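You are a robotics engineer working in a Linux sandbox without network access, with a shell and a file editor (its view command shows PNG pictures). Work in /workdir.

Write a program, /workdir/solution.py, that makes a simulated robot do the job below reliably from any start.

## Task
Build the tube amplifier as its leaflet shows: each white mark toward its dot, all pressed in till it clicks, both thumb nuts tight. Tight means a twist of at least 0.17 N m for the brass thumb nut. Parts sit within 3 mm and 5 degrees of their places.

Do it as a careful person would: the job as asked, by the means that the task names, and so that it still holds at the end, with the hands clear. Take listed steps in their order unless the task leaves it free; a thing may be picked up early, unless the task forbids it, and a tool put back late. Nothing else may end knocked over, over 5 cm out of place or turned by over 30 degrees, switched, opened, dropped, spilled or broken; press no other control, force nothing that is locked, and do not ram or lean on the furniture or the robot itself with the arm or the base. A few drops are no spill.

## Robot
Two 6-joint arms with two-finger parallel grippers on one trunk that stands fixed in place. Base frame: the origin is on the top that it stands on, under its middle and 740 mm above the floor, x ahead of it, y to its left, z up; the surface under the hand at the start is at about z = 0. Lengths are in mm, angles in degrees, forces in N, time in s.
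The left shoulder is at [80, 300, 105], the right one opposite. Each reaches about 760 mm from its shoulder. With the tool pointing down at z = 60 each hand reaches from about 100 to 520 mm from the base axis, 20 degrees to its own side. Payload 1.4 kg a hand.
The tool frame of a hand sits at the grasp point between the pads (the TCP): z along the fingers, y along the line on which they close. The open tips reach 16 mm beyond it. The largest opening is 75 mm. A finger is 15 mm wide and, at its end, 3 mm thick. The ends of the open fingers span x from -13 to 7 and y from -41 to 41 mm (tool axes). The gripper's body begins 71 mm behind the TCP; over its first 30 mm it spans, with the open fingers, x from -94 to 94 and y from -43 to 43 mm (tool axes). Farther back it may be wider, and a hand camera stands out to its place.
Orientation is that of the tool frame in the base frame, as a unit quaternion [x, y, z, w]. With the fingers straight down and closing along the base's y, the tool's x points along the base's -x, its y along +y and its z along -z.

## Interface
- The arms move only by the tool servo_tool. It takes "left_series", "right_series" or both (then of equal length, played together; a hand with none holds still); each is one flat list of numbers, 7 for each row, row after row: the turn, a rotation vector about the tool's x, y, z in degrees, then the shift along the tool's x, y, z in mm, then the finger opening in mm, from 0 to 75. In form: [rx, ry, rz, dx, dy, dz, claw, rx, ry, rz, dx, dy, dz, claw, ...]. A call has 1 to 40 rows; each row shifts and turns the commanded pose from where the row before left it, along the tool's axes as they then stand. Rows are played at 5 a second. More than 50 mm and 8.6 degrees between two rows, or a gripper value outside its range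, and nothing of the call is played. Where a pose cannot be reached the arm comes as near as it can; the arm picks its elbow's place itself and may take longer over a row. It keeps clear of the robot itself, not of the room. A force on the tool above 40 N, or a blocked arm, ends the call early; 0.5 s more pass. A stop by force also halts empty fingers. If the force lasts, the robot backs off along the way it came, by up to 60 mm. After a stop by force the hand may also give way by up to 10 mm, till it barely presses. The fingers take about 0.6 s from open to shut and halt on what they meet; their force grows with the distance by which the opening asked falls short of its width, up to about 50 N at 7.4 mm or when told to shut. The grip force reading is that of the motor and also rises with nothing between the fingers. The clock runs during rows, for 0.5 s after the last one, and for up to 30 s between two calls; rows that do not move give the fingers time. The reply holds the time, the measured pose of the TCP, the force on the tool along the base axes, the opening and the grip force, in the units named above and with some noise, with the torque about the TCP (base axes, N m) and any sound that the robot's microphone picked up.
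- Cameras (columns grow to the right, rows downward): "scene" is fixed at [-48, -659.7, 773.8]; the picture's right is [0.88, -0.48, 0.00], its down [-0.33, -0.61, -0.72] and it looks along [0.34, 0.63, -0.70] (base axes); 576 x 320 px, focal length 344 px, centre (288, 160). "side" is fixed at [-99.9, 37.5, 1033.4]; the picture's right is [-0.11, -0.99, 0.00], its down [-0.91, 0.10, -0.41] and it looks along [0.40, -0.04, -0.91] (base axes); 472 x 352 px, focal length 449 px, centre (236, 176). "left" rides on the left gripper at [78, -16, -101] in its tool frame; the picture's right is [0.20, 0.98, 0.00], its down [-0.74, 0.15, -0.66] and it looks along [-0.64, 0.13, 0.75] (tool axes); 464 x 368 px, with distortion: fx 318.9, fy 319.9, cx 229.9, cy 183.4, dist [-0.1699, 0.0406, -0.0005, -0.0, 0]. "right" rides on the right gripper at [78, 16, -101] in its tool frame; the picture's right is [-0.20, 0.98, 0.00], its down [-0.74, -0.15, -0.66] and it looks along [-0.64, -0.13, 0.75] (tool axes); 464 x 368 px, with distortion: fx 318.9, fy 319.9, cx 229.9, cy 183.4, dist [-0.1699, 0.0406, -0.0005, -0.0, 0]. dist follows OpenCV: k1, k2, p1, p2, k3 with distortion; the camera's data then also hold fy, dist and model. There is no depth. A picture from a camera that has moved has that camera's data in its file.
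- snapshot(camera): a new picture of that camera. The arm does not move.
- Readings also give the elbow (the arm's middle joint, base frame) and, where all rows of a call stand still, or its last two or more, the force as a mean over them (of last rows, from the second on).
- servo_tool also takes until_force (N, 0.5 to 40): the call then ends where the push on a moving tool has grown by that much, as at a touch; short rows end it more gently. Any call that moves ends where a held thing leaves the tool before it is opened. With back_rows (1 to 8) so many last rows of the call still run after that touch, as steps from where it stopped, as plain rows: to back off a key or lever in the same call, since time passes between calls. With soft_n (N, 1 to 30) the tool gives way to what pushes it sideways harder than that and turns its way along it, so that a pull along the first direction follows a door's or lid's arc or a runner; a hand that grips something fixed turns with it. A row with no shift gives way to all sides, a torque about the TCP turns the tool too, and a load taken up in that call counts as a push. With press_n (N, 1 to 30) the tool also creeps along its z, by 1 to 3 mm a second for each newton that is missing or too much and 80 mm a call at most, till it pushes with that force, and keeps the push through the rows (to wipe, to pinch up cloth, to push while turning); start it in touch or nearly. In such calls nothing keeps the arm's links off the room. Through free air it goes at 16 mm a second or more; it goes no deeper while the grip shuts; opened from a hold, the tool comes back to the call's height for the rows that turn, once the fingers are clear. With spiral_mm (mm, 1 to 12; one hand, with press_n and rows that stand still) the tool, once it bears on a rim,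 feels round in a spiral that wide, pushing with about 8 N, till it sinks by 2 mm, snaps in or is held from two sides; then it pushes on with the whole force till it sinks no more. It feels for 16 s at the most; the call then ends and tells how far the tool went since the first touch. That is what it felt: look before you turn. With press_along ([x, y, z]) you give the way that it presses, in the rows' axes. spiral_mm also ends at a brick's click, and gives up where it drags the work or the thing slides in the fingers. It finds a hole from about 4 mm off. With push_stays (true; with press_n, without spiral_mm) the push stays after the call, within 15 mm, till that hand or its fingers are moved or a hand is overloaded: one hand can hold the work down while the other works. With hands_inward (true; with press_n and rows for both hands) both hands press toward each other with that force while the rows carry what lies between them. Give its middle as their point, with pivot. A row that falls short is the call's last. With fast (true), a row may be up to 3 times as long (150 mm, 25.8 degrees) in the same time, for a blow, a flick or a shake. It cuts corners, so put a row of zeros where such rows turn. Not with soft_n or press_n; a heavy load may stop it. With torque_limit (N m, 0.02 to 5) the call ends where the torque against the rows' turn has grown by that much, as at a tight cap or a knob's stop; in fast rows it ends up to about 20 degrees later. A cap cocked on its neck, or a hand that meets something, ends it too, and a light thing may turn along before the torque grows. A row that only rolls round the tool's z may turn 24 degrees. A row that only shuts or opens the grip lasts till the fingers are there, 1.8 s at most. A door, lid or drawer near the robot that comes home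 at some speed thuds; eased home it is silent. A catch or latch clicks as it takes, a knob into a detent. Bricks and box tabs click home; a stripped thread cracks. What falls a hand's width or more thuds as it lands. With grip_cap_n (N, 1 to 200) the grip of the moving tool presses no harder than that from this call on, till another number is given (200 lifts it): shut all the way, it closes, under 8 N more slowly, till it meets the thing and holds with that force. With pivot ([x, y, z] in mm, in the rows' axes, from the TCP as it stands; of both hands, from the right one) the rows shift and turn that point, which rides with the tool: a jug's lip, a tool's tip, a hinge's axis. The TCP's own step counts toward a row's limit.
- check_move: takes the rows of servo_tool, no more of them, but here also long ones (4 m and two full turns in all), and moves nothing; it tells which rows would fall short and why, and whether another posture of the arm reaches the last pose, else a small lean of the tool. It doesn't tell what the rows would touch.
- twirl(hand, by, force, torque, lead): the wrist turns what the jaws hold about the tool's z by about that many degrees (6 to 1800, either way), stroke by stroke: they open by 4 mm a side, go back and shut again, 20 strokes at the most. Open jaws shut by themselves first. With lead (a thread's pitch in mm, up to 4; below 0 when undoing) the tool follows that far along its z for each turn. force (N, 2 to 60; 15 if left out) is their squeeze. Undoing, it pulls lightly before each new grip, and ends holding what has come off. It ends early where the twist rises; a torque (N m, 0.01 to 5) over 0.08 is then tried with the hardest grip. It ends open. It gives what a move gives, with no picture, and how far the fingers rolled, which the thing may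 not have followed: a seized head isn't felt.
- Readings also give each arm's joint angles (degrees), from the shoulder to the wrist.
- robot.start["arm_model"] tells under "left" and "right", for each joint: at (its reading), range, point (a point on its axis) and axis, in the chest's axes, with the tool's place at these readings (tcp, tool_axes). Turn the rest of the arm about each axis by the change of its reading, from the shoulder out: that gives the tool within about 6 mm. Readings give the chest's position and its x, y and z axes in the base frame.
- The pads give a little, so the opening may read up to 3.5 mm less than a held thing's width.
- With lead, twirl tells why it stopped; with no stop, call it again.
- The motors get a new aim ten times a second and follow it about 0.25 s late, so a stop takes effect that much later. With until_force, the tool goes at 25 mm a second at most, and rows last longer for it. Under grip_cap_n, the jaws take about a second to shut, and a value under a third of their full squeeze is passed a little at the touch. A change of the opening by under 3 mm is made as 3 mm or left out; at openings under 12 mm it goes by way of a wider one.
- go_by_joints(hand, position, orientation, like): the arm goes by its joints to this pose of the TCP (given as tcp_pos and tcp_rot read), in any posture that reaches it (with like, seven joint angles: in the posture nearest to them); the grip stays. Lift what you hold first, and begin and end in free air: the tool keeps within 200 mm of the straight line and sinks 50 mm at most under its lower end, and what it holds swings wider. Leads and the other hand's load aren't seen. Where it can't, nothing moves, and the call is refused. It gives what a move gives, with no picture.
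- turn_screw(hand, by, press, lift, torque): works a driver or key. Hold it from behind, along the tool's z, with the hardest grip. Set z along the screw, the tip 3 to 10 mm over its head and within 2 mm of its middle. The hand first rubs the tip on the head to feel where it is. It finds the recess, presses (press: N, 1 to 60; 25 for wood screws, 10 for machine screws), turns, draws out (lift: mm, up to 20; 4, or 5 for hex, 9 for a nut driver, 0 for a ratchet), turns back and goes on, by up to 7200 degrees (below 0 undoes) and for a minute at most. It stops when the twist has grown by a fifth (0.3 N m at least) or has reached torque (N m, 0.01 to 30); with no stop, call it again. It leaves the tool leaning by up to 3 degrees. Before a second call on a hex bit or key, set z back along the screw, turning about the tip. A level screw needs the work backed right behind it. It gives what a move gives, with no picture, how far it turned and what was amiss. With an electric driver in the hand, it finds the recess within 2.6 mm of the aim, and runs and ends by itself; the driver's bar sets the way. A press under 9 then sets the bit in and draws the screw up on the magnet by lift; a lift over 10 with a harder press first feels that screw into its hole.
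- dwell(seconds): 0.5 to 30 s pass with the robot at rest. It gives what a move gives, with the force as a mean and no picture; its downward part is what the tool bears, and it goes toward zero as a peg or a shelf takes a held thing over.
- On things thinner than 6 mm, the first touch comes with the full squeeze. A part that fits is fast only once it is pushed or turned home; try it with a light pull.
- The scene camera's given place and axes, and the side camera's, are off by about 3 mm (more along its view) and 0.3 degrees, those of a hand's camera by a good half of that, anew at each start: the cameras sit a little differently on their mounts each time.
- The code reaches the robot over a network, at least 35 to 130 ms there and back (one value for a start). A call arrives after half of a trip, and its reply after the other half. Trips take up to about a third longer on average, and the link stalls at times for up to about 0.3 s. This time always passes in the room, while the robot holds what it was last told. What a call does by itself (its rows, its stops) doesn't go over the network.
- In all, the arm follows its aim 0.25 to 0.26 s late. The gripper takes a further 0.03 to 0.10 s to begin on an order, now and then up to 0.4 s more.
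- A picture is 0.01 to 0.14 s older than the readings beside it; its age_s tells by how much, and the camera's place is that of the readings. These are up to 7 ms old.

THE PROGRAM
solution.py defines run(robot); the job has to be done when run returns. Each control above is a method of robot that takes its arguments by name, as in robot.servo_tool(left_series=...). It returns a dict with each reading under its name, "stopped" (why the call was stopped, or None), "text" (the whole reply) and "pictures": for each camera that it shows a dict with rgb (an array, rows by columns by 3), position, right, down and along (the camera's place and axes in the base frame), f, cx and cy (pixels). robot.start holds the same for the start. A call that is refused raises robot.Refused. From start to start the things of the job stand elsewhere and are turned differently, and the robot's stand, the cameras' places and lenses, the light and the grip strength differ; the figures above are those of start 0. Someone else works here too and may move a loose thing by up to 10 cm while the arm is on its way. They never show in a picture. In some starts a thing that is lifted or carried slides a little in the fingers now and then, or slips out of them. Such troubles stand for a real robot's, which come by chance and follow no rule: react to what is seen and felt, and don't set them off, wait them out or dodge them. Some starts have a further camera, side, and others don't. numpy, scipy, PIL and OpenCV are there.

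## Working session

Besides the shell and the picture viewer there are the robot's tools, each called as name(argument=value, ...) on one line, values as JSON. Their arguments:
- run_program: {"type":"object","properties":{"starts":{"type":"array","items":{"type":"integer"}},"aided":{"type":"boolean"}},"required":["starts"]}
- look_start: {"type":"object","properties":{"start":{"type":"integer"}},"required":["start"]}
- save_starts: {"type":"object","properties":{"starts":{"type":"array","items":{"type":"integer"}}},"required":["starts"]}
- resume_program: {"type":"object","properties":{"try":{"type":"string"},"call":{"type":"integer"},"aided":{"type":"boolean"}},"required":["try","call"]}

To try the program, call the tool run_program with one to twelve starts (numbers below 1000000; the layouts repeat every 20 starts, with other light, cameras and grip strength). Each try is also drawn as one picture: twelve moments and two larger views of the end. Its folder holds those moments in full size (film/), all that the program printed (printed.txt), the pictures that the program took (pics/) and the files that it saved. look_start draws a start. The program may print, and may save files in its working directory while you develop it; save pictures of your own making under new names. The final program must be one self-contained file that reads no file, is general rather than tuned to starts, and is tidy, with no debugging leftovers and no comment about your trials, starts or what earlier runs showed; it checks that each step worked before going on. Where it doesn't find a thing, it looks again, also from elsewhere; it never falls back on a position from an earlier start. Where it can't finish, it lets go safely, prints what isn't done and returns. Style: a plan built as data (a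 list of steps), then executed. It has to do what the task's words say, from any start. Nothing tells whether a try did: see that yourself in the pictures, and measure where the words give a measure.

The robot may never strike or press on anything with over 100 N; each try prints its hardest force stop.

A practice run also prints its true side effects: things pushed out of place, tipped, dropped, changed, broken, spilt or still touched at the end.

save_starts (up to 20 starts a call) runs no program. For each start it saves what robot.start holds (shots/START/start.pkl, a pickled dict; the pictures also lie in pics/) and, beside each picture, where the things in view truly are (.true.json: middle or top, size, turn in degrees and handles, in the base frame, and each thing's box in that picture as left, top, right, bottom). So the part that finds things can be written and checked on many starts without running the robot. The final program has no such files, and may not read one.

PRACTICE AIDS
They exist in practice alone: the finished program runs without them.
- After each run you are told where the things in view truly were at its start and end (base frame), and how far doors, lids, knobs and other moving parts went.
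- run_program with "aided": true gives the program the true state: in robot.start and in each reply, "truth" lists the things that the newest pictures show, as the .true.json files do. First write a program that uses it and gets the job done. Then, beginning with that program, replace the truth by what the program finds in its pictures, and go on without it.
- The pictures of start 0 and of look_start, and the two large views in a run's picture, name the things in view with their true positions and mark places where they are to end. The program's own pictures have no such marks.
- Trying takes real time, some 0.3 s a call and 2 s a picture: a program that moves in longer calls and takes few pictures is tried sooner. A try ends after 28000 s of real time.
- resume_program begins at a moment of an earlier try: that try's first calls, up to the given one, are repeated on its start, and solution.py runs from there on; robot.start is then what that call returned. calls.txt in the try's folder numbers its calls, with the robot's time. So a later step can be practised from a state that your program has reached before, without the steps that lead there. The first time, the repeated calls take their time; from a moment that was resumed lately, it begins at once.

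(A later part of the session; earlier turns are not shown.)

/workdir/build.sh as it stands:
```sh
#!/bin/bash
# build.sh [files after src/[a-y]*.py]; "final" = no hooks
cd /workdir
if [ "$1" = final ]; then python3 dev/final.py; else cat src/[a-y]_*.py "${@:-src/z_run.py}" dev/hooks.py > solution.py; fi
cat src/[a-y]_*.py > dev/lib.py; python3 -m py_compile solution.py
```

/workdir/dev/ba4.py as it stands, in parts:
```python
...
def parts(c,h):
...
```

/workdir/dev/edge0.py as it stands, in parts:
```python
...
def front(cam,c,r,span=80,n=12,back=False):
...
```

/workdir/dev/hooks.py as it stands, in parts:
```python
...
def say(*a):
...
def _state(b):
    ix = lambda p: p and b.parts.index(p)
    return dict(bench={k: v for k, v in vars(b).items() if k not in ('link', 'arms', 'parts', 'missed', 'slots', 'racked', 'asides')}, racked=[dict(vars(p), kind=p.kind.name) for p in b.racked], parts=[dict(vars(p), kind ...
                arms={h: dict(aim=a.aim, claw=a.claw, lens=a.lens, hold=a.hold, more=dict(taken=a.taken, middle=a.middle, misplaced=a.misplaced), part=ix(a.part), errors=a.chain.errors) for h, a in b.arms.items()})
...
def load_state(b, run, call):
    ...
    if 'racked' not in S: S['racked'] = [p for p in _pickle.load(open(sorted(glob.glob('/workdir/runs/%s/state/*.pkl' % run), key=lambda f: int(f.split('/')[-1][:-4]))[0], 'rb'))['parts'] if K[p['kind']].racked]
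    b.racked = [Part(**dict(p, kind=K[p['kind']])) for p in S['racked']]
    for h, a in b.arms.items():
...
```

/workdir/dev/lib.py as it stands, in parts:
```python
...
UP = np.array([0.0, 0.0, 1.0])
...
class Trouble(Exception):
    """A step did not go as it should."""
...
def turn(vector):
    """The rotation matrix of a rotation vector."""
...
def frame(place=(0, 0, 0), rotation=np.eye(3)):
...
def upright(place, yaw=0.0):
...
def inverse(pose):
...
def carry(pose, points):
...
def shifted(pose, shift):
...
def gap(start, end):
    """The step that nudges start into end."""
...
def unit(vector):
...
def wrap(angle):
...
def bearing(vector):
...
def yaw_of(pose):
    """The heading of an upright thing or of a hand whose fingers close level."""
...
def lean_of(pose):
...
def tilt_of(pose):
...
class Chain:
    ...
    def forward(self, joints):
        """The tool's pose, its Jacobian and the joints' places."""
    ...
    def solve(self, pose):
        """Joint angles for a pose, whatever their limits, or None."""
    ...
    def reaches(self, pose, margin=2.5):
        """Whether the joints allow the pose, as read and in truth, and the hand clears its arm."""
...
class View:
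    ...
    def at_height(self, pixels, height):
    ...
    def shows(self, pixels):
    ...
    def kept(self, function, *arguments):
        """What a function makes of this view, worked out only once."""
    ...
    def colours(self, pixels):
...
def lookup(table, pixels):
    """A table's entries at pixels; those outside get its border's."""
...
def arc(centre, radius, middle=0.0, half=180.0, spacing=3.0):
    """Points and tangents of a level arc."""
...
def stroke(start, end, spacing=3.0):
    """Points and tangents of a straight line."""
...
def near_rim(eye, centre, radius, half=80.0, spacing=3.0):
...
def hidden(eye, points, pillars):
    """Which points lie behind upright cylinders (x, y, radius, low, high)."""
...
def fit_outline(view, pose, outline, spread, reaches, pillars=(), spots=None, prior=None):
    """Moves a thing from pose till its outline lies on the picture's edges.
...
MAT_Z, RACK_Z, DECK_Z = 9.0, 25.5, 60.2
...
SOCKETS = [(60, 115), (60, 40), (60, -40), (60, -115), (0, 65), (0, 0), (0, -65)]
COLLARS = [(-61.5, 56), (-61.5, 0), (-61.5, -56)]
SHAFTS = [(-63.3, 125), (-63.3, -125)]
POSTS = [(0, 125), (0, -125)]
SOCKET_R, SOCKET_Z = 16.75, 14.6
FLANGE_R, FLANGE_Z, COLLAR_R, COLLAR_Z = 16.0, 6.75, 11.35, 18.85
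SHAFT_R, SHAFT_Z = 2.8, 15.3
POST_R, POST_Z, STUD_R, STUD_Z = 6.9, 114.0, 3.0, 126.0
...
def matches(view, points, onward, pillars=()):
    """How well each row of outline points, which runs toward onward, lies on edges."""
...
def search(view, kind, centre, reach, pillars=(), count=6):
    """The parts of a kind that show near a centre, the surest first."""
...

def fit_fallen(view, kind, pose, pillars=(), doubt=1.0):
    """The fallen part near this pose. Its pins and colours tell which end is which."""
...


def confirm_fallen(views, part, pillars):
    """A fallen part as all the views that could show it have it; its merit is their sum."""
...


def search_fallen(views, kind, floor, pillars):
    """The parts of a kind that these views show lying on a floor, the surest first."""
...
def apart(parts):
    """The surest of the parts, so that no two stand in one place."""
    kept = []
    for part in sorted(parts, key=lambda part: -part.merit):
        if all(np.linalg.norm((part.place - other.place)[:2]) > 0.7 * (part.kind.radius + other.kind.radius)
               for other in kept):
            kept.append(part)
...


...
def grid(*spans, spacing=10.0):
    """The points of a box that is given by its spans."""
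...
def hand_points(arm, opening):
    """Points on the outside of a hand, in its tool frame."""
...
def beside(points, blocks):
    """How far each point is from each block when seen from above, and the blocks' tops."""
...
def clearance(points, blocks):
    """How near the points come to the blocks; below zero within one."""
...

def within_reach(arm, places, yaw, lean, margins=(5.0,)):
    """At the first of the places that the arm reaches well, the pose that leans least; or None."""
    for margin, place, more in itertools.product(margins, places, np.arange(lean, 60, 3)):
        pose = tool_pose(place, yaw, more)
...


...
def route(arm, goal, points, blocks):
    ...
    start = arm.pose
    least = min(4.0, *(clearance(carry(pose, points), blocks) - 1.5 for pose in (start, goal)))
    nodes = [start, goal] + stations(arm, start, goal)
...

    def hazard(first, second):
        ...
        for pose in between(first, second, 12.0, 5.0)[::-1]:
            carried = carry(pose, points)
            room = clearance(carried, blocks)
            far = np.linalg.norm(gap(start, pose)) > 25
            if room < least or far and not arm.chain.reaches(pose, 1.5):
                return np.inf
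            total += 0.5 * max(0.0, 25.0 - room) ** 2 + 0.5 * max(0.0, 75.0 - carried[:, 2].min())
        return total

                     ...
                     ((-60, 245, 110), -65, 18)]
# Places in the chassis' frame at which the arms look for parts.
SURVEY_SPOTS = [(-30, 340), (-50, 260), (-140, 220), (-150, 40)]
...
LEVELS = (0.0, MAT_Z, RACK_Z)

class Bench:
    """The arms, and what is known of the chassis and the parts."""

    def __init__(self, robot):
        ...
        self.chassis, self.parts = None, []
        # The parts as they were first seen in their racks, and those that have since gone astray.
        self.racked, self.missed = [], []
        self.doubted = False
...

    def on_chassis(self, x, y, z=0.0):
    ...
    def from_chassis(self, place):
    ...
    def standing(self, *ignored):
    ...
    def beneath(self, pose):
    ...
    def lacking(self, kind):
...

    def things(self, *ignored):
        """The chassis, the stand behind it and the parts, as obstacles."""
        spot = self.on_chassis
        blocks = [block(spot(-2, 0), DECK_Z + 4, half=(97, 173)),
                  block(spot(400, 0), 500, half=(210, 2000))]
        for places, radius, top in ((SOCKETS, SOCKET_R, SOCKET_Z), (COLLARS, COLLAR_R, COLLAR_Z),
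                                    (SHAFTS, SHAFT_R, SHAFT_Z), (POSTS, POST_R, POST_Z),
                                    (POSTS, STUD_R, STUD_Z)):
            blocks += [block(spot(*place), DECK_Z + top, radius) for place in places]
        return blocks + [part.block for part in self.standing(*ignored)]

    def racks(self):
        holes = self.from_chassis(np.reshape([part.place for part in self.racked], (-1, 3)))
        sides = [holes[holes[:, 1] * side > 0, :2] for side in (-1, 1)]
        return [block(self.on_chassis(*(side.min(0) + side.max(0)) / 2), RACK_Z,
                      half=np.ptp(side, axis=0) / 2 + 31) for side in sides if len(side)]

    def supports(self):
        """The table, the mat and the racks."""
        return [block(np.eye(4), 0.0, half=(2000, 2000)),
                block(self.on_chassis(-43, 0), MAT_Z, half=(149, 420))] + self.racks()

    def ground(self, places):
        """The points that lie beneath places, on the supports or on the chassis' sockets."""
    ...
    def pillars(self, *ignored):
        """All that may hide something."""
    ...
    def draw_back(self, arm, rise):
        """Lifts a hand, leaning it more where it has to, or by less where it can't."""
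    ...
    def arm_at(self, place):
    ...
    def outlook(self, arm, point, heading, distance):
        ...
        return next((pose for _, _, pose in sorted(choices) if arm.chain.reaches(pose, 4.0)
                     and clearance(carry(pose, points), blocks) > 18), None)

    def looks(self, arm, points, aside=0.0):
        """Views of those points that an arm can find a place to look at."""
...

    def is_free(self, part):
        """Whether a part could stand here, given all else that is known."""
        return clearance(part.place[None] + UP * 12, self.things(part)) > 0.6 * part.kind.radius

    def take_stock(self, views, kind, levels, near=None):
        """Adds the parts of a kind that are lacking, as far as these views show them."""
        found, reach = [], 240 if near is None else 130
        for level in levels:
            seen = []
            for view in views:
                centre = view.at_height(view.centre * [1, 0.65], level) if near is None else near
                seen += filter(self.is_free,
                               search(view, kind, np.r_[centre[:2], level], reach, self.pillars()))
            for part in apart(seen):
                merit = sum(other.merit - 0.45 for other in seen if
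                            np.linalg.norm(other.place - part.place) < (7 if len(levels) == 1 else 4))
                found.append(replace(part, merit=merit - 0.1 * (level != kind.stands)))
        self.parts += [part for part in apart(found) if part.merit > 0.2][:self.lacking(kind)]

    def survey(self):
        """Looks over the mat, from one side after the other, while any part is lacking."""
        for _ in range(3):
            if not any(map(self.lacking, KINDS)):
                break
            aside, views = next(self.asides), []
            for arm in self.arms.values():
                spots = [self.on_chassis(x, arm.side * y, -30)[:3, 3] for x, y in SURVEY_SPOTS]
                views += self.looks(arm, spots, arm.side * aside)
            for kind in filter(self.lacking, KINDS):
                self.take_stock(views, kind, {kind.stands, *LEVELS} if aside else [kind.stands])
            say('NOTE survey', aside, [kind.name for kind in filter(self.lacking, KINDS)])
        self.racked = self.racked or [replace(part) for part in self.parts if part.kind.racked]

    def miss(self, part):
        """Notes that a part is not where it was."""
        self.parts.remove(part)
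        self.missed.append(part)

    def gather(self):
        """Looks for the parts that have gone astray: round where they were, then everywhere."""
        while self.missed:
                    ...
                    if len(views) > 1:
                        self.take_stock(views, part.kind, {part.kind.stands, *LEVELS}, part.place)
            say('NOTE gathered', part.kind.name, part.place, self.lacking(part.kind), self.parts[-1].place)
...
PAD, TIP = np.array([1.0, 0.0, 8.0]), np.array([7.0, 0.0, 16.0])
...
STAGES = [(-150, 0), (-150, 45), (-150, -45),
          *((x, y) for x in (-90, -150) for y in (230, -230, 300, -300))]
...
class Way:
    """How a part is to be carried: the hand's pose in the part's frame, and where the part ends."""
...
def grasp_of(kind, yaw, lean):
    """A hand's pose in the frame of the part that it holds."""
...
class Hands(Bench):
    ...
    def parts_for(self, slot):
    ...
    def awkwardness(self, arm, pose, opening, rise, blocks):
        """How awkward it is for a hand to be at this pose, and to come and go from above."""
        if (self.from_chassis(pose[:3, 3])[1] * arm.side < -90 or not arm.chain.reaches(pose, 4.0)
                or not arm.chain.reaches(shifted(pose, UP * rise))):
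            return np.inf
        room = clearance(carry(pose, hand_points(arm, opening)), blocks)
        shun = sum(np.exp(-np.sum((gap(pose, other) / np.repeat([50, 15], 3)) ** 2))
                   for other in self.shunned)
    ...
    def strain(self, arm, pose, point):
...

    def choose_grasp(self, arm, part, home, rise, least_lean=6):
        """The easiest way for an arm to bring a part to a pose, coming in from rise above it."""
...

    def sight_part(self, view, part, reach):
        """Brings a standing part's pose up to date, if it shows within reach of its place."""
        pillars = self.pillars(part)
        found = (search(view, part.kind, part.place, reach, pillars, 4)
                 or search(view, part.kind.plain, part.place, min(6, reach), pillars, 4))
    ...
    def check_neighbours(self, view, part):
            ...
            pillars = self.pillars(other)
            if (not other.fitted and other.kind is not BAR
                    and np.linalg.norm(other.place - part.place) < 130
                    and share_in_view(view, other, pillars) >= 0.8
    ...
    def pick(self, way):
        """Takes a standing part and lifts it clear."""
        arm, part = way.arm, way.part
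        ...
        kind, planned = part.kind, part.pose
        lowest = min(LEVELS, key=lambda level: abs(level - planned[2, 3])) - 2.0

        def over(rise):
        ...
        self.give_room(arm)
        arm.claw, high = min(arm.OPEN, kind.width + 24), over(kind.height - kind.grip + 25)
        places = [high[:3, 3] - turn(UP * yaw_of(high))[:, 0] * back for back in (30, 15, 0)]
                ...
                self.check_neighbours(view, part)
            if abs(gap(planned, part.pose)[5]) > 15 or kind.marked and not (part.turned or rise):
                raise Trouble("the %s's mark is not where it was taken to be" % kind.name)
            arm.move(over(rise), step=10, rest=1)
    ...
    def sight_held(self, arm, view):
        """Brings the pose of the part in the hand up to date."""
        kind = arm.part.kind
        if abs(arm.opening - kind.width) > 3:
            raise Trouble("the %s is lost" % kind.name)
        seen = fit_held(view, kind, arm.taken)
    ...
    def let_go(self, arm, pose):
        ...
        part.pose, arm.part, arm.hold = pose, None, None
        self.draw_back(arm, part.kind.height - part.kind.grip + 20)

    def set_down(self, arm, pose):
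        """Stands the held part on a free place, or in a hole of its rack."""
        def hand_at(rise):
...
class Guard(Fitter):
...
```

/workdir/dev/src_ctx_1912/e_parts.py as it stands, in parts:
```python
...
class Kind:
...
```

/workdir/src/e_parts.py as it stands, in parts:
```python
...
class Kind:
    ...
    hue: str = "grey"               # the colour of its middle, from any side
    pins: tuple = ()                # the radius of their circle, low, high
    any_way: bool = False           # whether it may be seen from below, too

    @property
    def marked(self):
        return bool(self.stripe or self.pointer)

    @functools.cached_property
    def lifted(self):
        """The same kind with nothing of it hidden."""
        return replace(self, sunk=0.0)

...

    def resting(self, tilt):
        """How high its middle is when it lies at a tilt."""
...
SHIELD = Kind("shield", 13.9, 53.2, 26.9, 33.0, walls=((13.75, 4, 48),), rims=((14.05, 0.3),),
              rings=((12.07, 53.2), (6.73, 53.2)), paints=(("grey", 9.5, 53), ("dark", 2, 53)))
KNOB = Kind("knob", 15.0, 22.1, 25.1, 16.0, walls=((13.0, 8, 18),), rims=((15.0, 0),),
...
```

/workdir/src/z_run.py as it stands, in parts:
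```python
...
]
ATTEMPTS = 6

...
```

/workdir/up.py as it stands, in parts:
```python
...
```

```bash
cd /workdir; python3 up.py start0/pics/000_side.png v/a.png 2 >/dev/null 2>&1; ls v; cat dev/t_fall.py | head -60; cat dev/x_stand.py; cat dev/feas.py | head -40; ls dev/*.py | wc -l
```

```text
a.png
b.png
from fall import *
import sys
def bench(st,run=41):
    L=late(st,run); B=bench_at(L[-1],st); S=pk((run,st),'state/'+sorted([f.split('/')[-1][:-4] for f in glob.glob(rundir((run,st))+'/state/*.pkl')],key=int)[-1])
    B.racked=[Part(**dict(p,kind=KN[p['kind']])) for p in S['racked']]; B.parts=[p for p in B.parts if not p.lying]
    return B,L
if __name__=='__main__':
  for st in map(int,sys.argv[1:]):
    B,L=bench(st); out=[]
    for side in(1,-1):
        views=[v for v in L if (v.hand=='left')==(side>0)][::2]
        T={(k,tuple(c)) for v in views for k,c in lying(v) if c[1]*side>0}
        floor=B.ground(carry(B.chassis,grid((-260,120),(side*300-190,side*300+190),(0,0),spacing=2.5)))
        for kind in (TRANSFORMER,CAPACITOR,POWER_TUBE,RECTIFIER,SMALL_TUBE,SHIELD):
            t=time.time(); P=search_fallen(views,kind,floor,B.pillars()); tr=[np.array(c) for k,c in T if k is kind]
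            mid=lambda p:carry(p.pose,UP*(kind.height-kind.spigot)/2)
            print(st,side,kind.name[:6],'%2.0fs'%(time.time()-t),[tuple(int(x) for x in c) for c in tr[:1]],' | '.join('%.2f d%.0f h%.0f t%.0f'%(p.merit,min([np.linalg.norm(mid(p)-c) for c in tr]+[999]),bearing(p.pose[:3,2]),tilt_of(p.pose)) for p in P[:3]),flush=True)
            out.append((side,kind.name,[(p.pose,p.merit) for p in P]))
    pickle.dump(out,open('/tmp/fall%d.pkl'%st,'wb'))
def run(robot):
    b = Builder(robot, [])
    load_state(b, '042_start115', 67)
    spots = {TRANSFORMER: (-130, 190), CAPACITOR: (-130, -170), RECTIFIER: (-60, -215), POWER_TUBE: (-155, 130), SMALL_TUBE: (-150, 260)}
    for kind, spot in spots.items():
        try:
            part = max(b.loose(kind), key=lambda p: p.place[1] * np.sign(spot[1]))
            stage = b.on_chassis(*spot, MAT_Z - DECK_Z + kind.spigot)
            way = b.choose_grasp(b.arm_at(part.place), part, stage, 30)
            if way.arm is None: say('no way', kind.name); continue
            b.pick(way); arm = way.arm
            def hand_at(rise): return shifted(way.goal, UP * rise) @ inverse(arm.hold)
            b.travel(arm, hand_at(30)); b.sight_held(arm, arm.look()); arm.move(hand_at(8), step=6); arm.settle(hand_at(8))
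            b.lower(arm, shifted(way.goal, UP * -8)); b.let_go(arm, way.goal)
            robot.dwell(seconds=2); arm.look()
            say('TRUTH', kind.name, way.goal[:3, 3], [(t['centre'], t['tilt']) for t in robot.truth if np.linalg.norm(np.array(t['centre'])[:2] - way.goal[:2, 3]) < 70], b.link.sounds)
        except Trouble as t:
            say('TROUBLE', t); b.recover()
from dv import *
import os,sys
src=open('/workdir/src/z_run.py').read(); exec(src[:src.index('ATTEMPTS')])
def state(st,step,run=39):
    d=rundir((run,st)); n=[l.split(']')[0][1:] for l in open(d+'/out.txt') if '== state' in l and step in l][0]; S=pk((run,st),'state/'+n)
    B=Builder(FakeRobot(st%20),[s.slot for s in PLAN if s.slot]); B.chassis=S['bench']['chassis']
    B.parts=[Part(**dict(p,kind=KN[p['kind']])) for p in S['parts']]; B.racked=[Part(**dict(p,kind=KN[p['kind']])) for p in S['racked']]
    for h,a in B.arms.items(): a.chain.errors=S['arms'][h]['errors']; a.lens=S['arms'][h]['lens']
    return B
49
```

View /workdir/start0/pics/000_scene.png

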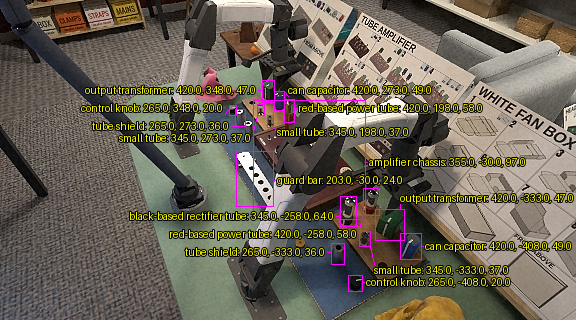

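```bash
cd /workdir; ls shots/0/pics shots/1/pics; python3 up.py shots/0/pics/*side.png v/a.png 2; cat dev/dv.py | head -70
```

```text
shots/0/pics:
000_left.json
000_left.png
000_left.true.json
000_right.json
000_right.png
000_right.true.json
000_scene.json
000_scene.png
000_scene.true.json
000_side.json
000_side.png
000_side.true.json

shots/1/pics:
000_left.json
000_left.png
000_left.true.json
000_right.json
000_right.png
000_right.true.json
000_scene.json
000_scene.png
000_scene.true.json
000_side.json
000_side.png
000_side.true.json
import pickle, glob, sys, time
from lib import *
import lib; lib.say=lambda *a:None
np.set_printoptions(suppress=True,linewidth=220,precision=2)
PIC=dict(f=318.9,fy=319.9,cx=229.9,cy=183.4,dist=[-0.1699,0.0406,-0.0005,0,0],right=[1,0,0],down=[0,1,0],along=[0,0,1],position=[0,0,0])
def rundir(n): return sorted(glob.glob('/workdir/runs/%03d_start%s'%(n if isinstance(n,tuple) else (int(n),'*'))))[0]
def pk(n,f): return pickle.load(open(rundir(n)+'/'+f+'.pkl','rb'))
def mkview(l):
    v=View(dict(PIC,rgb=l['rgb'] if l['rgb'].ndim==3 else cv2.imdecode(l['rgb'],1)))
    for k in('n','hand','joints','opening','reading','mount','pose','truth','notes'): setattr(v,k,l[k])
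    return v
def load(n): return {l['n']:mkview(l) for l in pickle.load(open(rundir(n)+'/log.pkl','rb'))}
def big(v,s=2): return cv2.resize(np.ascontiguousarray(v.rgb[::-1,::-1,::-1]),None,fx=s,fy=s,interpolation=cv2.INTER_CUBIC)
def dots(im,px,col=(0,255,255),r=1):
    s=im.shape[1]/464
    for u in px: cv2.circle(im,(int(((463.5-u[0])*s-.5)*16),int(((367.5-u[1])*s-.5)*16)),int(16*r),col,-1,cv2.LINE_AA,4)
    return im
def label(im,t): cv2.putText(im,str(t),(3,14),0,.5,(0,255,255),1); return im
def sheet(ims,cols,out='/workdir/v/a.png'):
    H=max(i.shape[0] for i in ims); W=max(i.shape[1] for i in ims)
    ims=[cv2.copyMakeBorder(i,0,H-i.shape[0],0,W-i.shape[1],0) for i in ims]
    while len(ims)%cols: ims.append(ims[0]*0)
    cv2.imwrite(out,np.vstack([np.hstack(ims[r:r+cols]) for r in range(0,len(ims),cols)]))
class FakeRobot:
    Refused=KeyError
    def __init__(s,n=0): s.start=pickle.load(open(f'/workdir/shots/{n}/start.pkl','rb'))
def shape_fit(items, outline, p0, free=None, reaches=(4,3,2,1.5,1.5), pose_spread=None, prior=None, verbose=True):
    """items: list of [view, pose, group]; outline(p, eye) -> Nx6 in thing frame; p0 dict. pose_spread: 6 sigmas per group (None = fixed)."""
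    from scipy.optimize import least_squares
    p=dict(p0); free=list(free or p0); groups=sorted({it[2] for it in items}) if pose_spread is not None else []
    x=np.r_[[p[k] for k in free],np.zeros(6*len(groups))]; x0=x.copy()
    def unpack(x): return dict(p,**dict(zip(free,x))),{g:x[len(free)+6*i:len(free)+6*i+6] for i,g in enumerate(groups)}
    def shape(q,d,it):
        P=nudged(it[1],d[it[2]]) if groups else it[1]
        s=outline(q,carry(inverse(P),it[0].eye)); return carry(P,s[:,:3]),s[:,3:]@P[:3,:3].T
    for reach in reaches:
        q,d=unpack(x); obs=[]
        for it in items:
            v=it[0]; pts,tan=shape(q,d,it); seen=v.shows(v.pixels(pts))
            if len(it)>3: seen&=~hidden(v.eye,pts,it[3])
            f,nrm,st=v.edges(pts,tan,reach); obs.append((f,nrm,np.clip(st-.3,0,1)*seen,pts))
        def res(x,raw=False):
            q,d=unpack(x); out=[]
            for it,(f,nrm,w,p0_) in zip(items,obs):
                pts=shape(q,d,it)[0]
                if len(pts)!=len(f): pts=p0_
                m=((it[0].pixels(pts)-f)*nrm).sum(1); c=.25*reach; out.append(m if raw else np.sign(m)*c*np.sqrt(np.log1p((m/c)**2)*w))
            if raw: return out
            pr=[(x[i]-x0[i])/(prior or {}).get(k,5) for i,k in enumerate(free)]
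            return np.concatenate(out+[np.array(pr)*.3]+[d[g]/pose_spread*.3 for g in groups])
        r=least_squares(res,x,x_scale='jac',max_nfev=12); x=r.x
    q,d=unpack(x); raw=res(x,True); good=[(abs(m)<1)&(o[2]>.2) for m,o in zip(raw,obs)]
    cov=np.linalg.pinv(r.jac.T@r.jac)*.09
    if verbose: print({k:(round(float(q[k]),2),round(float(np.sqrt(cov[i,i])),2)) for i,k in enumerate(free)},'rms %.2f'%np.sqrt(np.mean(np.concatenate([m[g] for m,g in zip(raw,good)])**2)),'good %.2f'%(sum(g.sum() for g in good)/sum(len(g) for g in good)))
    return q,d,[shape(q,d,it)[0] for it in items],good
def crop(v,pts,good=None,size=300,pad=1.25,txt=None):
    px=v.pixels(pts); c=(px.min(0)+px.max(0))/2; h=max(12,(px.max(0)-px.min(0)).max()*pad/2); s=size/2/h
    M=np.array([[-s,0,size/2+s*c[0]],[0,-s,size/2+s*c[1]]]); im=cv2.warpAffine(np.ascontiguousarray(v.rgb[...,::-1]),M,(size,size),flags=cv2.INTER_CUBIC)
    for i,u in enumerate(px@M[:,:2].T+M[:,2]):
        if good is not False: cv2.circle(im,(int(u[0]*16),int(u[1]*16)),20,(0,255,0) if good is None or good[i] else (255,0,255),-1,cv2.LINE_AA,4)
    return label(im,v.n if txt is None else txt)
def N(c,r,n,mid=0,half=180):
    t=np.radians(mid+half*(2*(np.arange(n)+.5)/n-1)); x,y=np.cos(t),np.sin(t); return np.c_[c[0]+r*x,c[1]+r*y,c[2]+0*t,-y,x,0*t]
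def NR(e,c,r,n,half=80): return N(c,r,n,bearing(e[:2]-np.array(c[:2])),half)
def FR(e,c,r,n,half=80): return N(c,r,n,bearing(e[:2]-np.array(c[:2]))+180,half)
def L(a,b,n):
    a,b=np.array(a,float),np.array(b,float); return np.c_[a+(b-a)*((np.arange(n)+.5)/n)[:,None],np.tile((b-a)/np.linalg.norm(b-a),(n,1))]
def FL(e,c,r,lo,hi,n):
    c=np.array(c[:2],float); t=e[:2]-c; h=np.degrees(np.arccos(min(1,r/np.linalg.norm(t)))); S=[np.r_[c,0]+turn(UP*(bearing(t)+s*h))[:,0]*r for s in(-1,1)]
    return np.vstack([L(s+UP*lo,s+UP*hi,n) for s in S])
```

View /workdir/v/a.png

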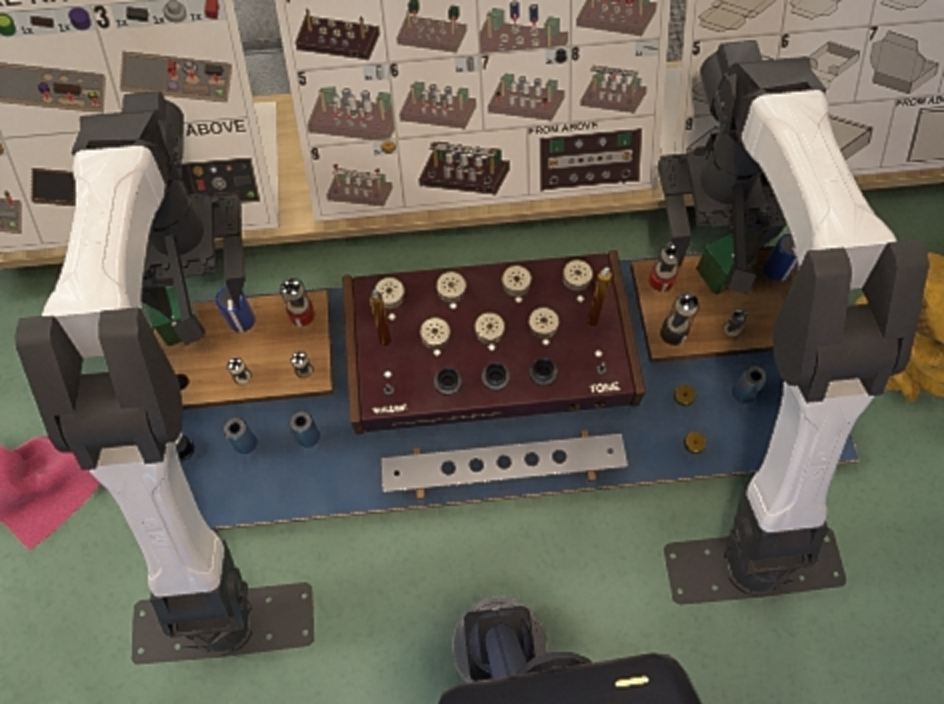

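```bash
cd /workdir; rm -rf dev/src_before_standup; cp -r src dev/src_before_standup; cat dev/sub.py; ./p <<'E'
# ---- parts
cut('e_parts','    def telltales(self, eye):','    def outline(self, eye):','''    def pin_edges(self, eye):
        """What the eye can see of its pins."""
        radius, low, high = self.pins
        feet = near_rim(eye, np.zeros(3), radius, 90, radius / 2.5)[:, :3]
        shape = np.vstack([stroke(foot + UP * low, foot + UP * high, 1.6) for foot in feet])
        return shape[~hidden(eye, shape[:, :3], [(0, 0, self.girth, high + 1, self.height)])]

''')
E
sed -n 75,100p src/e_parts.py
```

```text
def _path(f): return '/workdir/'+(f if '/' in f else 'src/%s.py'%f)
def sub(f,a,b):
    f=_path(f); s=open(f).read(); assert s.count(a)>=1,(f,a); open(f,'w').write(s.replace(a,b))
def cut(f,a,b,new):
    f=_path(f); s=open(f).read(); i=s.index(a); j=s.index(b,i) if b else len(s); open(f,'w').write(s[:i]+new+s[j:])
            shapes.append(box_edges(eye, self.width / 2 + 0.2, self.height, 1.3 * spacing))
        if self.length:
            corners = [(x * self.radius, y * self.length, self.height)
                       for x, y in ((1, 1), (-1, 1), (-1, -1), (1, -1), (1, 1))]
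            shapes += [stroke(start, end, spacing * (2.5 if start[0] == end[0] else 1))
                       for start, end in zip(corners, corners[1:])]
            shapes += [arc((0, y, self.height), radius, spacing=spacing * radius / 6)
                       for y, radius in self.holes]
        shape = np.vstack(shapes)
        return shape[shape[:, 2] >= self.sunk]

    def pin_edges(self, eye):
        """What the eye can see of its pins."""
        radius, low, high = self.pins
        feet = near_rim(eye, np.zeros(3), radius, 90, radius / 2.5)[:, :3]
        shape = np.vstack([stroke(foot + UP * low, foot + UP * high, 1.6) for foot in feet])
        return shape[~hidden(eye, shape[:, :3], [(0, 0, self.girth, high + 1, self.height)])]

    def outline(self, eye):
        shapes = [self.body(eye)]
        if self.stripe and eye[0] < 2 * self.stripe[0] - 0.4 * abs(eye[1]):
            x, low, high = self.stripe
            shapes += [stroke((x, y, low + 1.5), (x, y, high - 1.5)) for y in (-2.2, 2.2)]
            shapes += [stroke((x, -1, z), (x, 1, z), 1.0) for z in (low, high)]
        if self.pointer:
            (start, end, half), z = self.pointer, self.height + 0.3
```

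```bash
cd /workdir; ./p <<'E'
sub('e_parts','''    pins: tuple = ()                # the radius of their circle, low, high
''','''    pins: tuple = ()                # the radius of their circle, low, high
    vent: float = 0.0               # the radius of a hole in its top
''')
sub('e_parts','''              rings=((12.07, 53.2), (6.73, 53.2)), paints=(("grey", 9.5, 53), ("dark", 2, 53)))''',
'''              rings=((12.07, 53.2), (6.73, 53.2)), paints=(("grey", 9.5, 53), ("dark", 2, 53)),
              vent=6.73)''')
sub('e_parts','''    def resting(self, tilt):''','''    @property
    def levels(self):
        """The heights at which it may come to stand."""
        grounds = (0.0, MAT_Z, RACK_Z, DECK_Z, DECK_Z + SOCKET_Z)
        return sorted({self.stands, *(ground + self.spigot for ground in grounds)})

    def resting(self, tilt):''')
sub('e_parts','''    @property
    def pillar(self):
        return (*self.middle''','''    @property
    def overhang(self):
        """How far it rises above the fingers that hold it."""
        return self.top - carry(self.pose, UP * self.kind.grip)[2]

    @property
    def pillar(self):
        return (*self.middle''')
# ---- search
cut('e_search','def fit_fallen(','def confirm_fallen','''def end_signs(view, kind, pose, pillars):
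    """How much a fallen part's pins, or the hole in its top, speak for its lying this way round."""
    eye = carry(inverse(pose), view.eye)
    pins = kind.pin_edges(eye) if kind.pins else []
    if len(pins) > 8:
        ends = (carry(pose, pins[None, :, :3] + step * pins[:, 3:]) for step in (0, 0.5))
        return (matches(view, *ends, pillars)[0] - 0.45) * len(pins) / 120
    for end, sign in ((UP * kind.height, 1), (np.zeros(3), -1)):
        if kind.vent and sign * unit(eye - end)[2] > 0.25:
            rings = (arc(end, share * kind.vent, spacing=share * 2)[:, :3] for share in (0.65, 1.4))
            hole, lid = (view.colours(view.pixels(carry(pose, ring))).mean(1) + 1 for ring in rings)
            return sign * np.clip(np.percentile(1 - hole / lid, 20) - 0.17, -0.15, 0.15)
    return 0.0


def fit_fallen(view, kind, pose, pillars=(), doubt=1.0):
    """The fallen part near this pose, as the picture has it."""
    middle = frame(UP * kind.height / 2)
    fit = fit_outline(view, pose @ middle,
                      lambda eye: kind.fallen.body(carry(middle, eye)) - np.r_[middle[:3, 3], 0, 0, 0],
                      doubt * np.array([5, 5, 4, 6, 6, 6]), (7, 5, 4, 3, 2), pillars)
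    pose = fit.pose @ inverse(middle)
    eye = carry(inverse(pose), view.eye)
    merit = fit.support * min(1.0, fit.count / (0.6 * len(kind.fallen.body(eye))))
    merit += end_signs(view, kind, pose, pillars)
    for paint, radius, height in kind.fallen.paints:
        pixels = view.pixels(carry(pose, near_rim(eye, UP * height, radius, 60, radius / 3)[:, :3]))
        seen = view.shows(pixels)
        merit -= 0.3 * ((lookup(view.kept(paint_map, paint), pixels) & seen).sum() < 0.3 * seen.sum())
    return Part(kind, toppled(kind, fit.pose[:3, 3], bearing(pose[:3, 2]), tilt_of(pose)), merit)


''')
sub('e_search','''        if all(np.linalg.norm((part.place - other.place)[:2]) > 0.7 * (part.kind.radius + other.kind.radius)
               for other in kept):''','''        if all(np.linalg.norm((part.middle - other.middle)[:2]) > 1.4 * part.kind.radius for other in kept):''')
sub('e_search','"""The surest of the parts, so that no two stand in one place."""','"""The surest of some parts of a kind, so that no two are in one place."""')
# ---- space
sub('f_space','''def within_reach(arm,''','''def room_for(arm, pose, points, blocks):
    """How near a hand's points, and the thick links behind them, come to the blocks at a pose."""
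    joints = arm.chain.solve(pose)
    links = np.inf if joints is None else clearance(arm.chain.forward(joints)[2][2:], blocks) - 60
    return min(links, clearance(carry(pose, points), blocks))


def within_reach(arm,''')
sub('f_space','np.arange(lean, 60, 3)','np.arange(lean, max(60, lean + 7), 3)')
sub('f_space','least = min(4.0, *(clearance(carry(pose, points), blocks) - 1.5 for pose in (start, goal)))','least = min(4.0, *(room_for(arm, pose, points, blocks) - 1.5 for pose in (start, goal)))')
sub('f_space','''            carried = carry(pose, points)
            room = clearance(carried, blocks)
''','''            room, lowest = room_for(arm, pose, points, blocks), carry(pose, points)[:, 2].min()
''')
sub('f_space','75.0 - carried[:, 2].min())','75.0 - lowest)')
# ---- bench
cut('g_bench','# Places in the chassis\' frame at which the arms look','\n\nclass Bench','''# Places in the chassis' frame at which the arms look for parts, and further ones for lost parts.
SURVEY_SPOTS = [(-30, 340), (-50, 260), (-140, 220), (-150, 40)]
FURTHER_SPOTS = [(-250, 90), (0, 80)]
''')
sub('g_bench','''        # The parts as they were first seen in their racks, and those that have since gone astray.
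        self.racked, self.missed = [], []''','''        # The parts as they were first seen, and those that have since gone astray.
        self.layout, self.missed = [], []''')
cut('g_bench','    def things(self','    def supports','''    def things(self, *ignored):
        """The robot's trunk, the chassis, the stand behind it and the parts, as obstacles."""
        spot = self.on_chassis
        blocks = [block(np.eye(4), 70, 55), block(np.eye(4), 500, 30),
                  block(spot(-2, 0), DECK_Z + 4, half=(97, 173)),
                  block(spot(400, 0), 500, half=(210, 2000))]
        for places, radius, top in ((SOCKETS, SOCKET_R, SOCKET_Z), (COLLARS, COLLAR_R, COLLAR_Z),
                                    (SHAFTS, SHAFT_R, SHAFT_Z), (POSTS, POST_R, POST_Z),
                                    (POSTS, STUD_R, STUD_Z)):
            blocks += [block(spot(*place), DECK_Z + top, radius) for place in places]
        rests = [block(part.pose @ frame((0, y, 0)), BAR.stands, half=(30, 4))
                 for part in self.layout if part.kind is BAR for y in (-100, 100)]
        return blocks + rests + [part.block for part in self.standing(*ignored)]

    def racks(self):
        holes = [part.place for part in self.layout if part.kind.racked]
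        holes = self.from_chassis(np.reshape(holes, (-1, 3)))
        sides = [holes[holes[:, 1] * side > 0, :2] for side in (-1, 1)]
        return [block(self.on_chassis(*(side.min(0) + side.max(0)) / 2), RACK_Z,
                      half=np.ptp(side, axis=0) / 2 + 31) for side in sides if len(side)]

''')
sub('g_bench','''                     and clearance(carry(pose, points), blocks) > 18), None)''','''                     and room_for(arm, pose, points, blocks) > 18), None)''')
cut('g_bench','    def is_free(self','    def miss(self','''    def is_free(self, part):
        """Whether a part could be here, given all else that is known."""
        on_deck = self.ground(part.middle[None])[0, 2] > DECK_Z
        if on_deck != (part.middle[2] > DECK_Z + part.kind.height / 6) and part.top - part.middle[2] < 25:
            return False
        return clearance(part.middle[None], self.things(part)) > 0.3 * part.kind.girth

    def standing_in(self, views, kind, level, near):
        """The parts of a kind that these views show standing at a height."""
        seen, reach = [], 240 if near is None else 130
        for view in views:
            centre = view.at_height(view.centre * [1, 0.65], level) if near is None else near
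            seen += filter(self.is_free, search(view, kind, np.r_[centre[:2], level], reach, self.pillars()))
        spread = 4 if self.layout else 7
        return [replace(part, merit=sum(other.merit - 0.45 for other in seen
                                        if np.linalg.norm(other.place - part.place) < spread))
                for part in apart(seen)]

    def lying_in(self, views, kind, near):
        """The parts of a kind that these views show lying."""
        places = carry(self.chassis, grid((-330, 130), (-500, 500), (0, 0), spacing=2.5))
        if near is not None:
            places = places[np.linalg.norm((places - near)[:, :2], axis=1) < 200]
        return filter(self.is_free, search_fallen(views, kind, self.ground(places), self.pillars()))

    def take_stock(self, views, kind, anyhow, near=None):
        """Adds the lacking parts of a kind that these views show as laid out, or else anyhow."""
        found = [replace(part, merit=part.merit - 0.1 * (level != kind.stands))
                 for level in (kind.levels if anyhow else [kind.stands])
                 for part in self.standing_in(views, kind, level, near)]
        if anyhow and kind is not BAR:
            found += [replace(part, merit=part.merit - 0.35) for part in self.lying_in(views, kind, near)]
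        say('  stock', kind.name, [(part.middle.round().tolist(), round(tilt_of(part.pose)), round(part.merit, 2)) for part in apart(found)[:4]])
        self.parts += [part for part in apart(found) if part.merit > 0.2][:self.lacking(kind)]

    def survey(self):
        """Looks over the bench, from one side after the other, while any part is lacking."""
        for _ in range(3):
            if not any(map(self.lacking, KINDS)):
                break
            aside, again, views = next(self.asides), bool(self.parts), []
            for arm in self.arms.values():
                spots = [self.on_chassis(x, arm.side * y, -30)[:3, 3]
                         for x, y in SURVEY_SPOTS + FURTHER_SPOTS * again]
                views += self.looks(arm, spots, arm.side * aside)
            for kind in filter(self.lacking, KINDS):
                self.take_stock(views, kind, again)
            say('NOTE survey', aside, [kind.name for kind in filter(self.lacking, KINDS)])
        self.layout = self.layout or [replace(part) for part in self.parts
                                      if abs(part.place[2] - part.kind.stands) < 6 and not part.lying]

''')
sub('g_bench','self.take_stock(views, part.kind, {part.kind.stands, *LEVELS}, part.place)','self.take_stock(views, part.kind, True, part.place)')
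E
```

```text
(no output)
```

```bash
cd /workdir; ./p <<'E'
cut('g_bench','    def is_free(self','    def standing_in','''    def is_free(self, part):
        """Whether a part could be here, given all else that is known."""
        kind, middle = part.kind, part.middle[None]
        underside = middle[0, 2] - (kind.girth if part.lying else kind.height / 2)
        aside, top = beside(middle, self.things(part))
        return (underside < self.ground(middle)[0, 2] + 32
                and not ((aside < 0.6 * kind.girth) & (top > underside + 8)).any())

''')
# ---- hands
sub('h_hands','''        if (self.from_chassis(pose[:3, 3])[1] * arm.side < -90 or not arm.chain.reaches(pose, 4.0)
                or not arm.chain.reaches(shifted(pose, UP * rise))):
            return np.inf
        room = clearance(carry(pose, hand_points(arm, opening)), blocks)
''','''        x, y, _ = self.from_chassis(pose[:3, 3])
        if (y * arm.side < (-90 if x > -110 else -160) or not arm.chain.reaches(pose, 4.0)
                or not arm.chain.reaches(shifted(pose, UP * rise))):
            return np.inf
        room = room_for(arm, pose, hand_points(arm, opening), blocks)
''')
cut('h_hands','    def choose_grasp','    def sight_part','''    def askew(self, pose):
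        return wrap(yaw_of(pose) - yaw_of(self.chassis))

    def choose_grasp(self, arm, part, home, rise, least_lean=6):
        """The easiest way for an arm to bring a part to a pose, coming in from rise above it."""
        kind, blocks = part.kind, self.things(part, *self.beneath(home)) + self.racks()
        spin = 0.0 if kind.marked else -self.askew(part.pose)
        start, best = upright(part.place, yaw_of(part.pose) + spin), Way(np.inf)
        yaws = np.arange(-180, 180, 90 if kind.square else 10)
        for lean in range(least_lean, 46, 4):
            takes, gives = np.full((2, len(yaws)), np.inf)
            for (costs, pose, up), (i, yaw) in itertools.product(
                    ((takes, start, 35), (gives, home, rise)), enumerate(yaws)):
                hand = pose @ grasp_of(kind, yaw, lean)
                aside = abs(self.askew(hand))
                if aside < 99:
                    costs[i] = (((aside / 40) ** 2 + bool(kind.stripe) * (aside / 30) ** 4) / 2
                                + self.awkwardness(arm, hand, kind.width + 16, up, blocks))
                if costs is gives and np.isfinite(costs[i]):
                    costs[i] += self.strain(arm, hand, home[:3, 3])
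            for (i, take), (j, give) in itertools.product(enumerate(takes), enumerate(gives)):
                if (i == j or not kind.marked) and take + give < best.cost:
                    best = Way(take + give, arm, part, grasp_of(kind, yaws[i] + spin, lean),
                               home @ upright((0, 0, 0), yaws[j] - yaws[i] - spin))
        return best

    def best_way(self, part, *goal):
        ways = (self.choose_grasp(arm, part, *goal) for arm in self.arms.values())
        return min(ways, key=lambda way: way.cost)

    def stages(self, part):
        """The free poses at which a part can be stood, with its mark turned more to the front."""
        kind, others = part.kind, self.things(part)
        places = [other.place for other in self.layout if other.kind is kind and kind.racked]
        places += [self.on_chassis(x, y, MAT_Z + kind.spigot - DECK_Z)[:3, 3] for x, y in STAGES]
        places = [place for place in places if beside(place[None], others)[0].min() > kind.radius + 8]
        return [upright(place, yaw_of(self.chassis) + share * self.askew(part.pose))
                for share in ((0, 0.5) if kind.marked else (0,)) for place in places]

    def restage(self, part, *goal):
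        """Moves a part to a place from which a hand can bring it to its goal."""
        for stage in self.stages(part):
            way, pose = self.best_way(part, stage, 30), part.pose
            if way.arm:
                part.pose = way.goal
                onward, part.pose = self.best_way(part, *goal), pose
                if onward.arm:
                    self.pick(way)
                    self.set_down(way.arm, way.goal)
                    return
        raise Trouble("there is no way to hold the %s" % part.kind.name)

    def open_places(self, part, room):
        """Places on the mat, or on the table between the arms, with room round them."""
        places = carry(self.chassis, np.vstack([grid((-180, 60), (-390, 390), (0, 0), spacing=30),
                                                grid((-250, -220), (-150, 150), (0, 0), spacing=30)]))
        rings = places[:, None] + arc(np.zeros(3), room, spacing=room / 2)[:, :3]
        levels = self.ground(rings.reshape(-1, 3))[:, 2].reshape(len(places), -1)
        free = beside(places, self.things(part))[0].min(0) > room + 5
        return self.ground(places[free & (levels.max(1) <= MAT_Z) & (np.ptp(levels, axis=1) == 0)])

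    def cramp(self, arm, pose, kind, blocks):
        """How awkward a pose is for a hand that comes close to the ground."""
        opening = kind.width + 16
        if not -39 < lean_of(pose) < 69 or abs(wrap(yaw_of(pose) - bearing(pose[:3, 3] - arm.base))) > 110:
            return np.inf
        points = hand_points(arm, opening)
        sag = 0.05 * np.linalg.norm((points - TIP)[:, [0, 2]], axis=1, keepdims=True)
        if clearance(carry(pose, points) - UP * sag, self.supports()) < 1:
            return np.inf
        twist = wrap(yaw_of(pose) - bearing(pose[:3, 3] - arm.base))
        return (twist / 50) ** 2 + ((lean_of(pose) - 12) / 30) ** 2 + self.awkwardness(
            arm, pose, opening, 35, blocks)

    def fallen_grasps(self, part, pose, leans):
        """The ways in which a part can be taken from where it would lie, with the hand at these leans."""
        kind, blocks, ways = part.kind, self.things(part), []
        for arm, side, lean in itertools.product(self.arms.values(), (1, -1), leans):
            grasp = grasp_of(kind, 90 - 90 * side, lean + side * tilt_of(pose))
            grasp = frame((min(0.0, kind.girth - 12.5), 0, 0)) @ grasp
            ways.append(Way(self.cramp(arm, pose @ grasp, kind, blocks), arm, part, grasp))
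        return [way for way in ways if np.isfinite(way.cost)]

    def easiest(self, ways, goals):
        """The easiest of the ways, carried on to one of the goals."""
        best = Way(np.inf)
        for way in ways:
            blocks = self.things(way.part)
            for goal in goals:
                cost = way.cost + self.cramp(way.arm, goal @ way.grasp, way.part.kind, blocks)
                best = replace(way, cost=cost, goal=goal) if cost < best.cost else best
        return best

    def way_up(self, part):
        """The way to stand a fallen part up; or else to lay it so that there is one."""
        kind, headings = part.kind, range(0, 360, 30)
        ways = self.fallen_grasps(part, part.pose, range(-38, 47, 4))
        tilt = 25.0 * (kind.height < 2 * kind.radius)
        rise = UP * (kind.spigot + kind.radius * np.sin(np.radians(tilt)))
        way = self.easiest(ways, [upright(place + rise, heading) @ frame(rotation=turn([0, tilt, 0]))
                                  for place in self.open_places(part, kind.radius) for heading in headings])
        if way.arm or not ways:
            return way
        beds = [toppled(kind, place + UP * kind.girth, heading) for heading in headings
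                for place in self.open_places(part, kind.height / 2 + kind.spigot / 2)]
        costs = [min((way.cost for way in self.fallen_grasps(part, bed, [-34])), default=np.inf)
                 for bed in beds]
        return self.easiest(ways, [beds[i] for i in np.argsort(costs)[:40] if np.isfinite(costs[i])])

    def stand_up(self, part):
        """Takes a close look at a fallen part, and stands it up or lays it ready for that."""
        arm, along = self.arm_at(part.middle), wrap(2 * (bearing(part.pose[:3, 2]) - yaw_of(self.chassis))) / 2
        views = [view for aside in (0, 50, -50)
                 for view in self.looks(arm, [part.middle], wrap(2 * (along + aside)) / 2)]
        seen = [confirm_fallen(views, guess, self.pillars(part)) for guess in (part, part.reversed)]
        say('NOTE fallen', part.kind.name, [(other.middle, round(bearing(other.pose[:3, 2])), round(tilt_of(other.pose)), round(other.merit, 2)) for other in [part] + seen])
        seen = max(seen, key=lambda other: other.merit)
        if seen.merit < 0.12 * len(views):
            self.miss(part)
            raise Trouble("the fallen %s is not where it was" % part.kind.name)
        part.pose = seen.pose
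        way = self.way_up(part)
        self.pick(way)
        self.set_down(way.arm, way.goal)
        if tilt_of(way.goal) < 45:
            part.pose = upright(self.ground(way.goal[None, :3, 3])[0] + UP * part.kind.spigot, yaw_of(way.goal))

    def find_mark(self, part):
        """Looks round a part for its mark; one that does not show is taken to be at its back."""
        for aside in (0, 60, -60):
            for view in self.looks(self.arm_at(part.place), [part.middle], aside):
                if self.sight_part(view, part, 15) and part.turned:
                    return
        part.pose = upright(part.place, yaw_of(self.chassis) + 180)

    def fetch(self, slot, rise, least_lean=6):
        """Takes a part for a slot, after standing it up, turning or moving it where that is needed."""
        goal = (self.on_chassis(*slot.place, slot.seat), rise, least_lean)
        for _ in range(8):
            fallen = [part for part in self.standing()
                      if part.lying and (part.kind is slot.kind or part.middle[2] > DECK_Z)]
            if fallen:
                self.stand_up(fallen[0])
                continue
            parts = self.parts_for(slot)
            if slot.kind.marked and not parts[0].turned:
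                self.find_mark(parts[0])
            ready = [part for part in parts
                     if not slot.kind.marked or part.turned and abs(self.askew(part.pose)) < 55]
            way = next((way for way in (self.best_way(part, *goal) for part in ready) if way.arm), None)
            if way is not None:
                self.pick(way)
                return way
            self.restage(parts[0], *goal)
        raise Trouble("no %s can be made ready" % slot.kind.name)

''')
sub('h_hands','''        """Brings a standing part's pose up to date, if it shows within reach of its place."""
        pillars = self.pillars(part)
''','''        """Brings a loose part's pose up to date, if it shows within reach of its place."""
        pillars = self.pillars(part)
        if part.lying:
            seen = fit_fallen(view, part.kind, part.pose, pillars, reach / 30)
            say('  seen', view.n, round(seen.merit, 2))
            part.pose = seen.pose if seen.merit > 0.4 else part.pose
            return seen.merit > 0.4
''')
sub('h_hands','if (not other.fitted and other.kind is not BAR\n','if (not other.fitted and not other.lying and other.kind is not BAR\n')
sub('h_hands','"""Takes a standing part and lifts it clear."""','"""Takes a part and lifts it clear."""')
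sub('h_hands','''        lowest = min(LEVELS, key=lambda level: abs(level - planned[2, 3])) - 2.0
''','''        levels = [planned[2, 3]] if part.lying else kind.levels
        lowest = min(levels, key=lambda level: abs(level - planned[2, 3])) - 2.0
''')
sub('h_hands','over(kind.height - kind.grip + 25)','over(part.overhang + 25)')
sub('h_hands','''            if abs(gap(planned, part.pose)[5]) > 15 or kind.marked and not (part.turned or rise):
                raise Trouble("the %s's mark is not where it was taken to be" % kind.name)''','''            if abs(gap(planned, part.pose)[5]) > 15:
                raise Trouble("the %s is not turned as it was taken to be" % kind.name)''')
sub('h_hands','''        kind = arm.part.kind
        if abs(arm.opening - kind.width) > 3:
            raise Trouble("the %s is lost" % kind.name)''','''        kind = arm.part.kind if arm.part.turned else arm.part.kind.fallen
        if abs(arm.opening - kind.width) > 3:
            raise Trouble("the %s is lost" % kind.name)''')
sub('h_hands','self.draw_back(arm, part.kind.height - part.kind.grip + 20)','self.draw_back(arm, part.overhang + 20)')
sub('h_hands','"""Stands the held part on a free place, or in a hole of its rack."""','"""Puts the held part down on a free place, or in a hole of its rack."""')
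sub('z_run','ATTEMPTS = 6','ATTEMPTS = 8')
# hooks
sub('dev/hooks.py',"'slots', 'racked', 'asides')}, racked=[dict(vars(p), kind=p.kind.name) for p in b.racked]","'slots', 'layout', 'asides')}, racked=[dict(vars(p), kind=p.kind.name) for p in b.layout]")
sub('dev/hooks.py',"    b.racked = [Part(","    b.layout = [Part(")
sub('dev/feas.py',"B.racked=","B.layout=")
sub('dev/t_fall.py',"B.racked=","B.layout=")
E
./build.sh; grep -n "LEVELS\|\.racked" src/*.py; cat dev/plan1.py; grep -n "racked" dev/dv.py dev/fall.py
```

```text
src/e_parts.py:60:        return RACK_Z - self.stands + self.spigot if self.racked else 0.0
src/g_bench.py:59:        holes = [part.place for part in self.layout if part.kind.racked]
src/h_hands.py:155:        places = [other.place for other in self.layout if other.kind is kind and kind.racked]
src/h_hands.py:405:            if self.lower(arm, shifted(pose, (x, y, -5))) < 10 or not kind.racked:
from dv import *
import sys,glob
st=int(sys.argv[1]); run='032_start%d'%st
f=sorted(glob.glob('/workdir/runs/%s/state/*.pkl'%run),key=lambda f:int(f.split('/')[-1][:-4]))[0]; S=pickle.load(open(f,'rb'))
src=open('/workdir/src/z_run.py').read(); exec(src[:src.index('ATTEMPTS')])
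B=Builder(FakeRobot(st),[s.slot for s in PLAN if s.slot]); B.chassis=S['bench']['chassis']
B.parts=[Part(**dict(p,kind=KN[p['kind']])) for p in S['parts']]; B.racked=[replace(p) for p in B.parts if p.kind.racked]
for h,a in B.arms.items(): a.chain.errors=S['arms'][h]['errors']; a.lens=S['arms'][h]['lens']
out=[]; t=time.time()
def pick(way): out.append('%s:%s %.0f y%d/%d l%d'%(way.part.kind.name[:5],way.arm.name[0],way.cost,round(yaw_of(way.part.pose@way.grasp)),round(yaw_of(way.goal@way.grasp)),round(lean_of(way.grasp)))); B.w=way
def set_down(arm,pose): B.w.part.pose=pose; out.append('-> %s'%B.from_chassis(pose[:3,3])[:2].round())
B.pick=pick; B.set_down=set_down
for s in B.slots:
    home=B.on_chassis(*s.place,s.seat)
    try:
        if s.kind is BAR:
            bar=B.loose(BAR)[0]
            if abs(wrap(yaw_of(bar.pose)-yaw_of(B.chassis)))>90: bar.pose=bar.pose@upright((0,0,0),180)
            out.append('bar %s'%[(round(abs(g[1,3])),round(lean_of(g))) for g in (B.bar_grasp(a,bar) for a in B.arms.values())]); bar.pose,bar.fitted=home,True; continue
        if s.kind is NUT:
            a=B.arm_at(home[:3,3]); l=turning_lean(a,shifted(home,UP*16)); w=B.fetch(s,20,l); y=sweep(a,lambda yaw:shifted(home,UP*16)@grasp_of(NUT,yaw,lean_of(w.grasp))); l2=turning_lean(a,shifted(home,UP*6)); y2=sweep(a,lambda yaw:shifted(home,UP*6)@grasp_of(NUT,yaw,l2)); out.append('(%d %d..%d | %d %d..%d)'%(l,y[0],y[-1],l2,y2[0],y2[-1]))
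        else: w=B.fetch(s,s.rim+s.over+12)
        w.part.pose,w.part.fitted=w.goal,True
    except Trouble as e: out.append('TROUBLE %s'%e); p=B.loose(s.kind)[0]; p.pose,p.fitted=home,True
print(st,round(time.time()-t),' | '.join(out))
```

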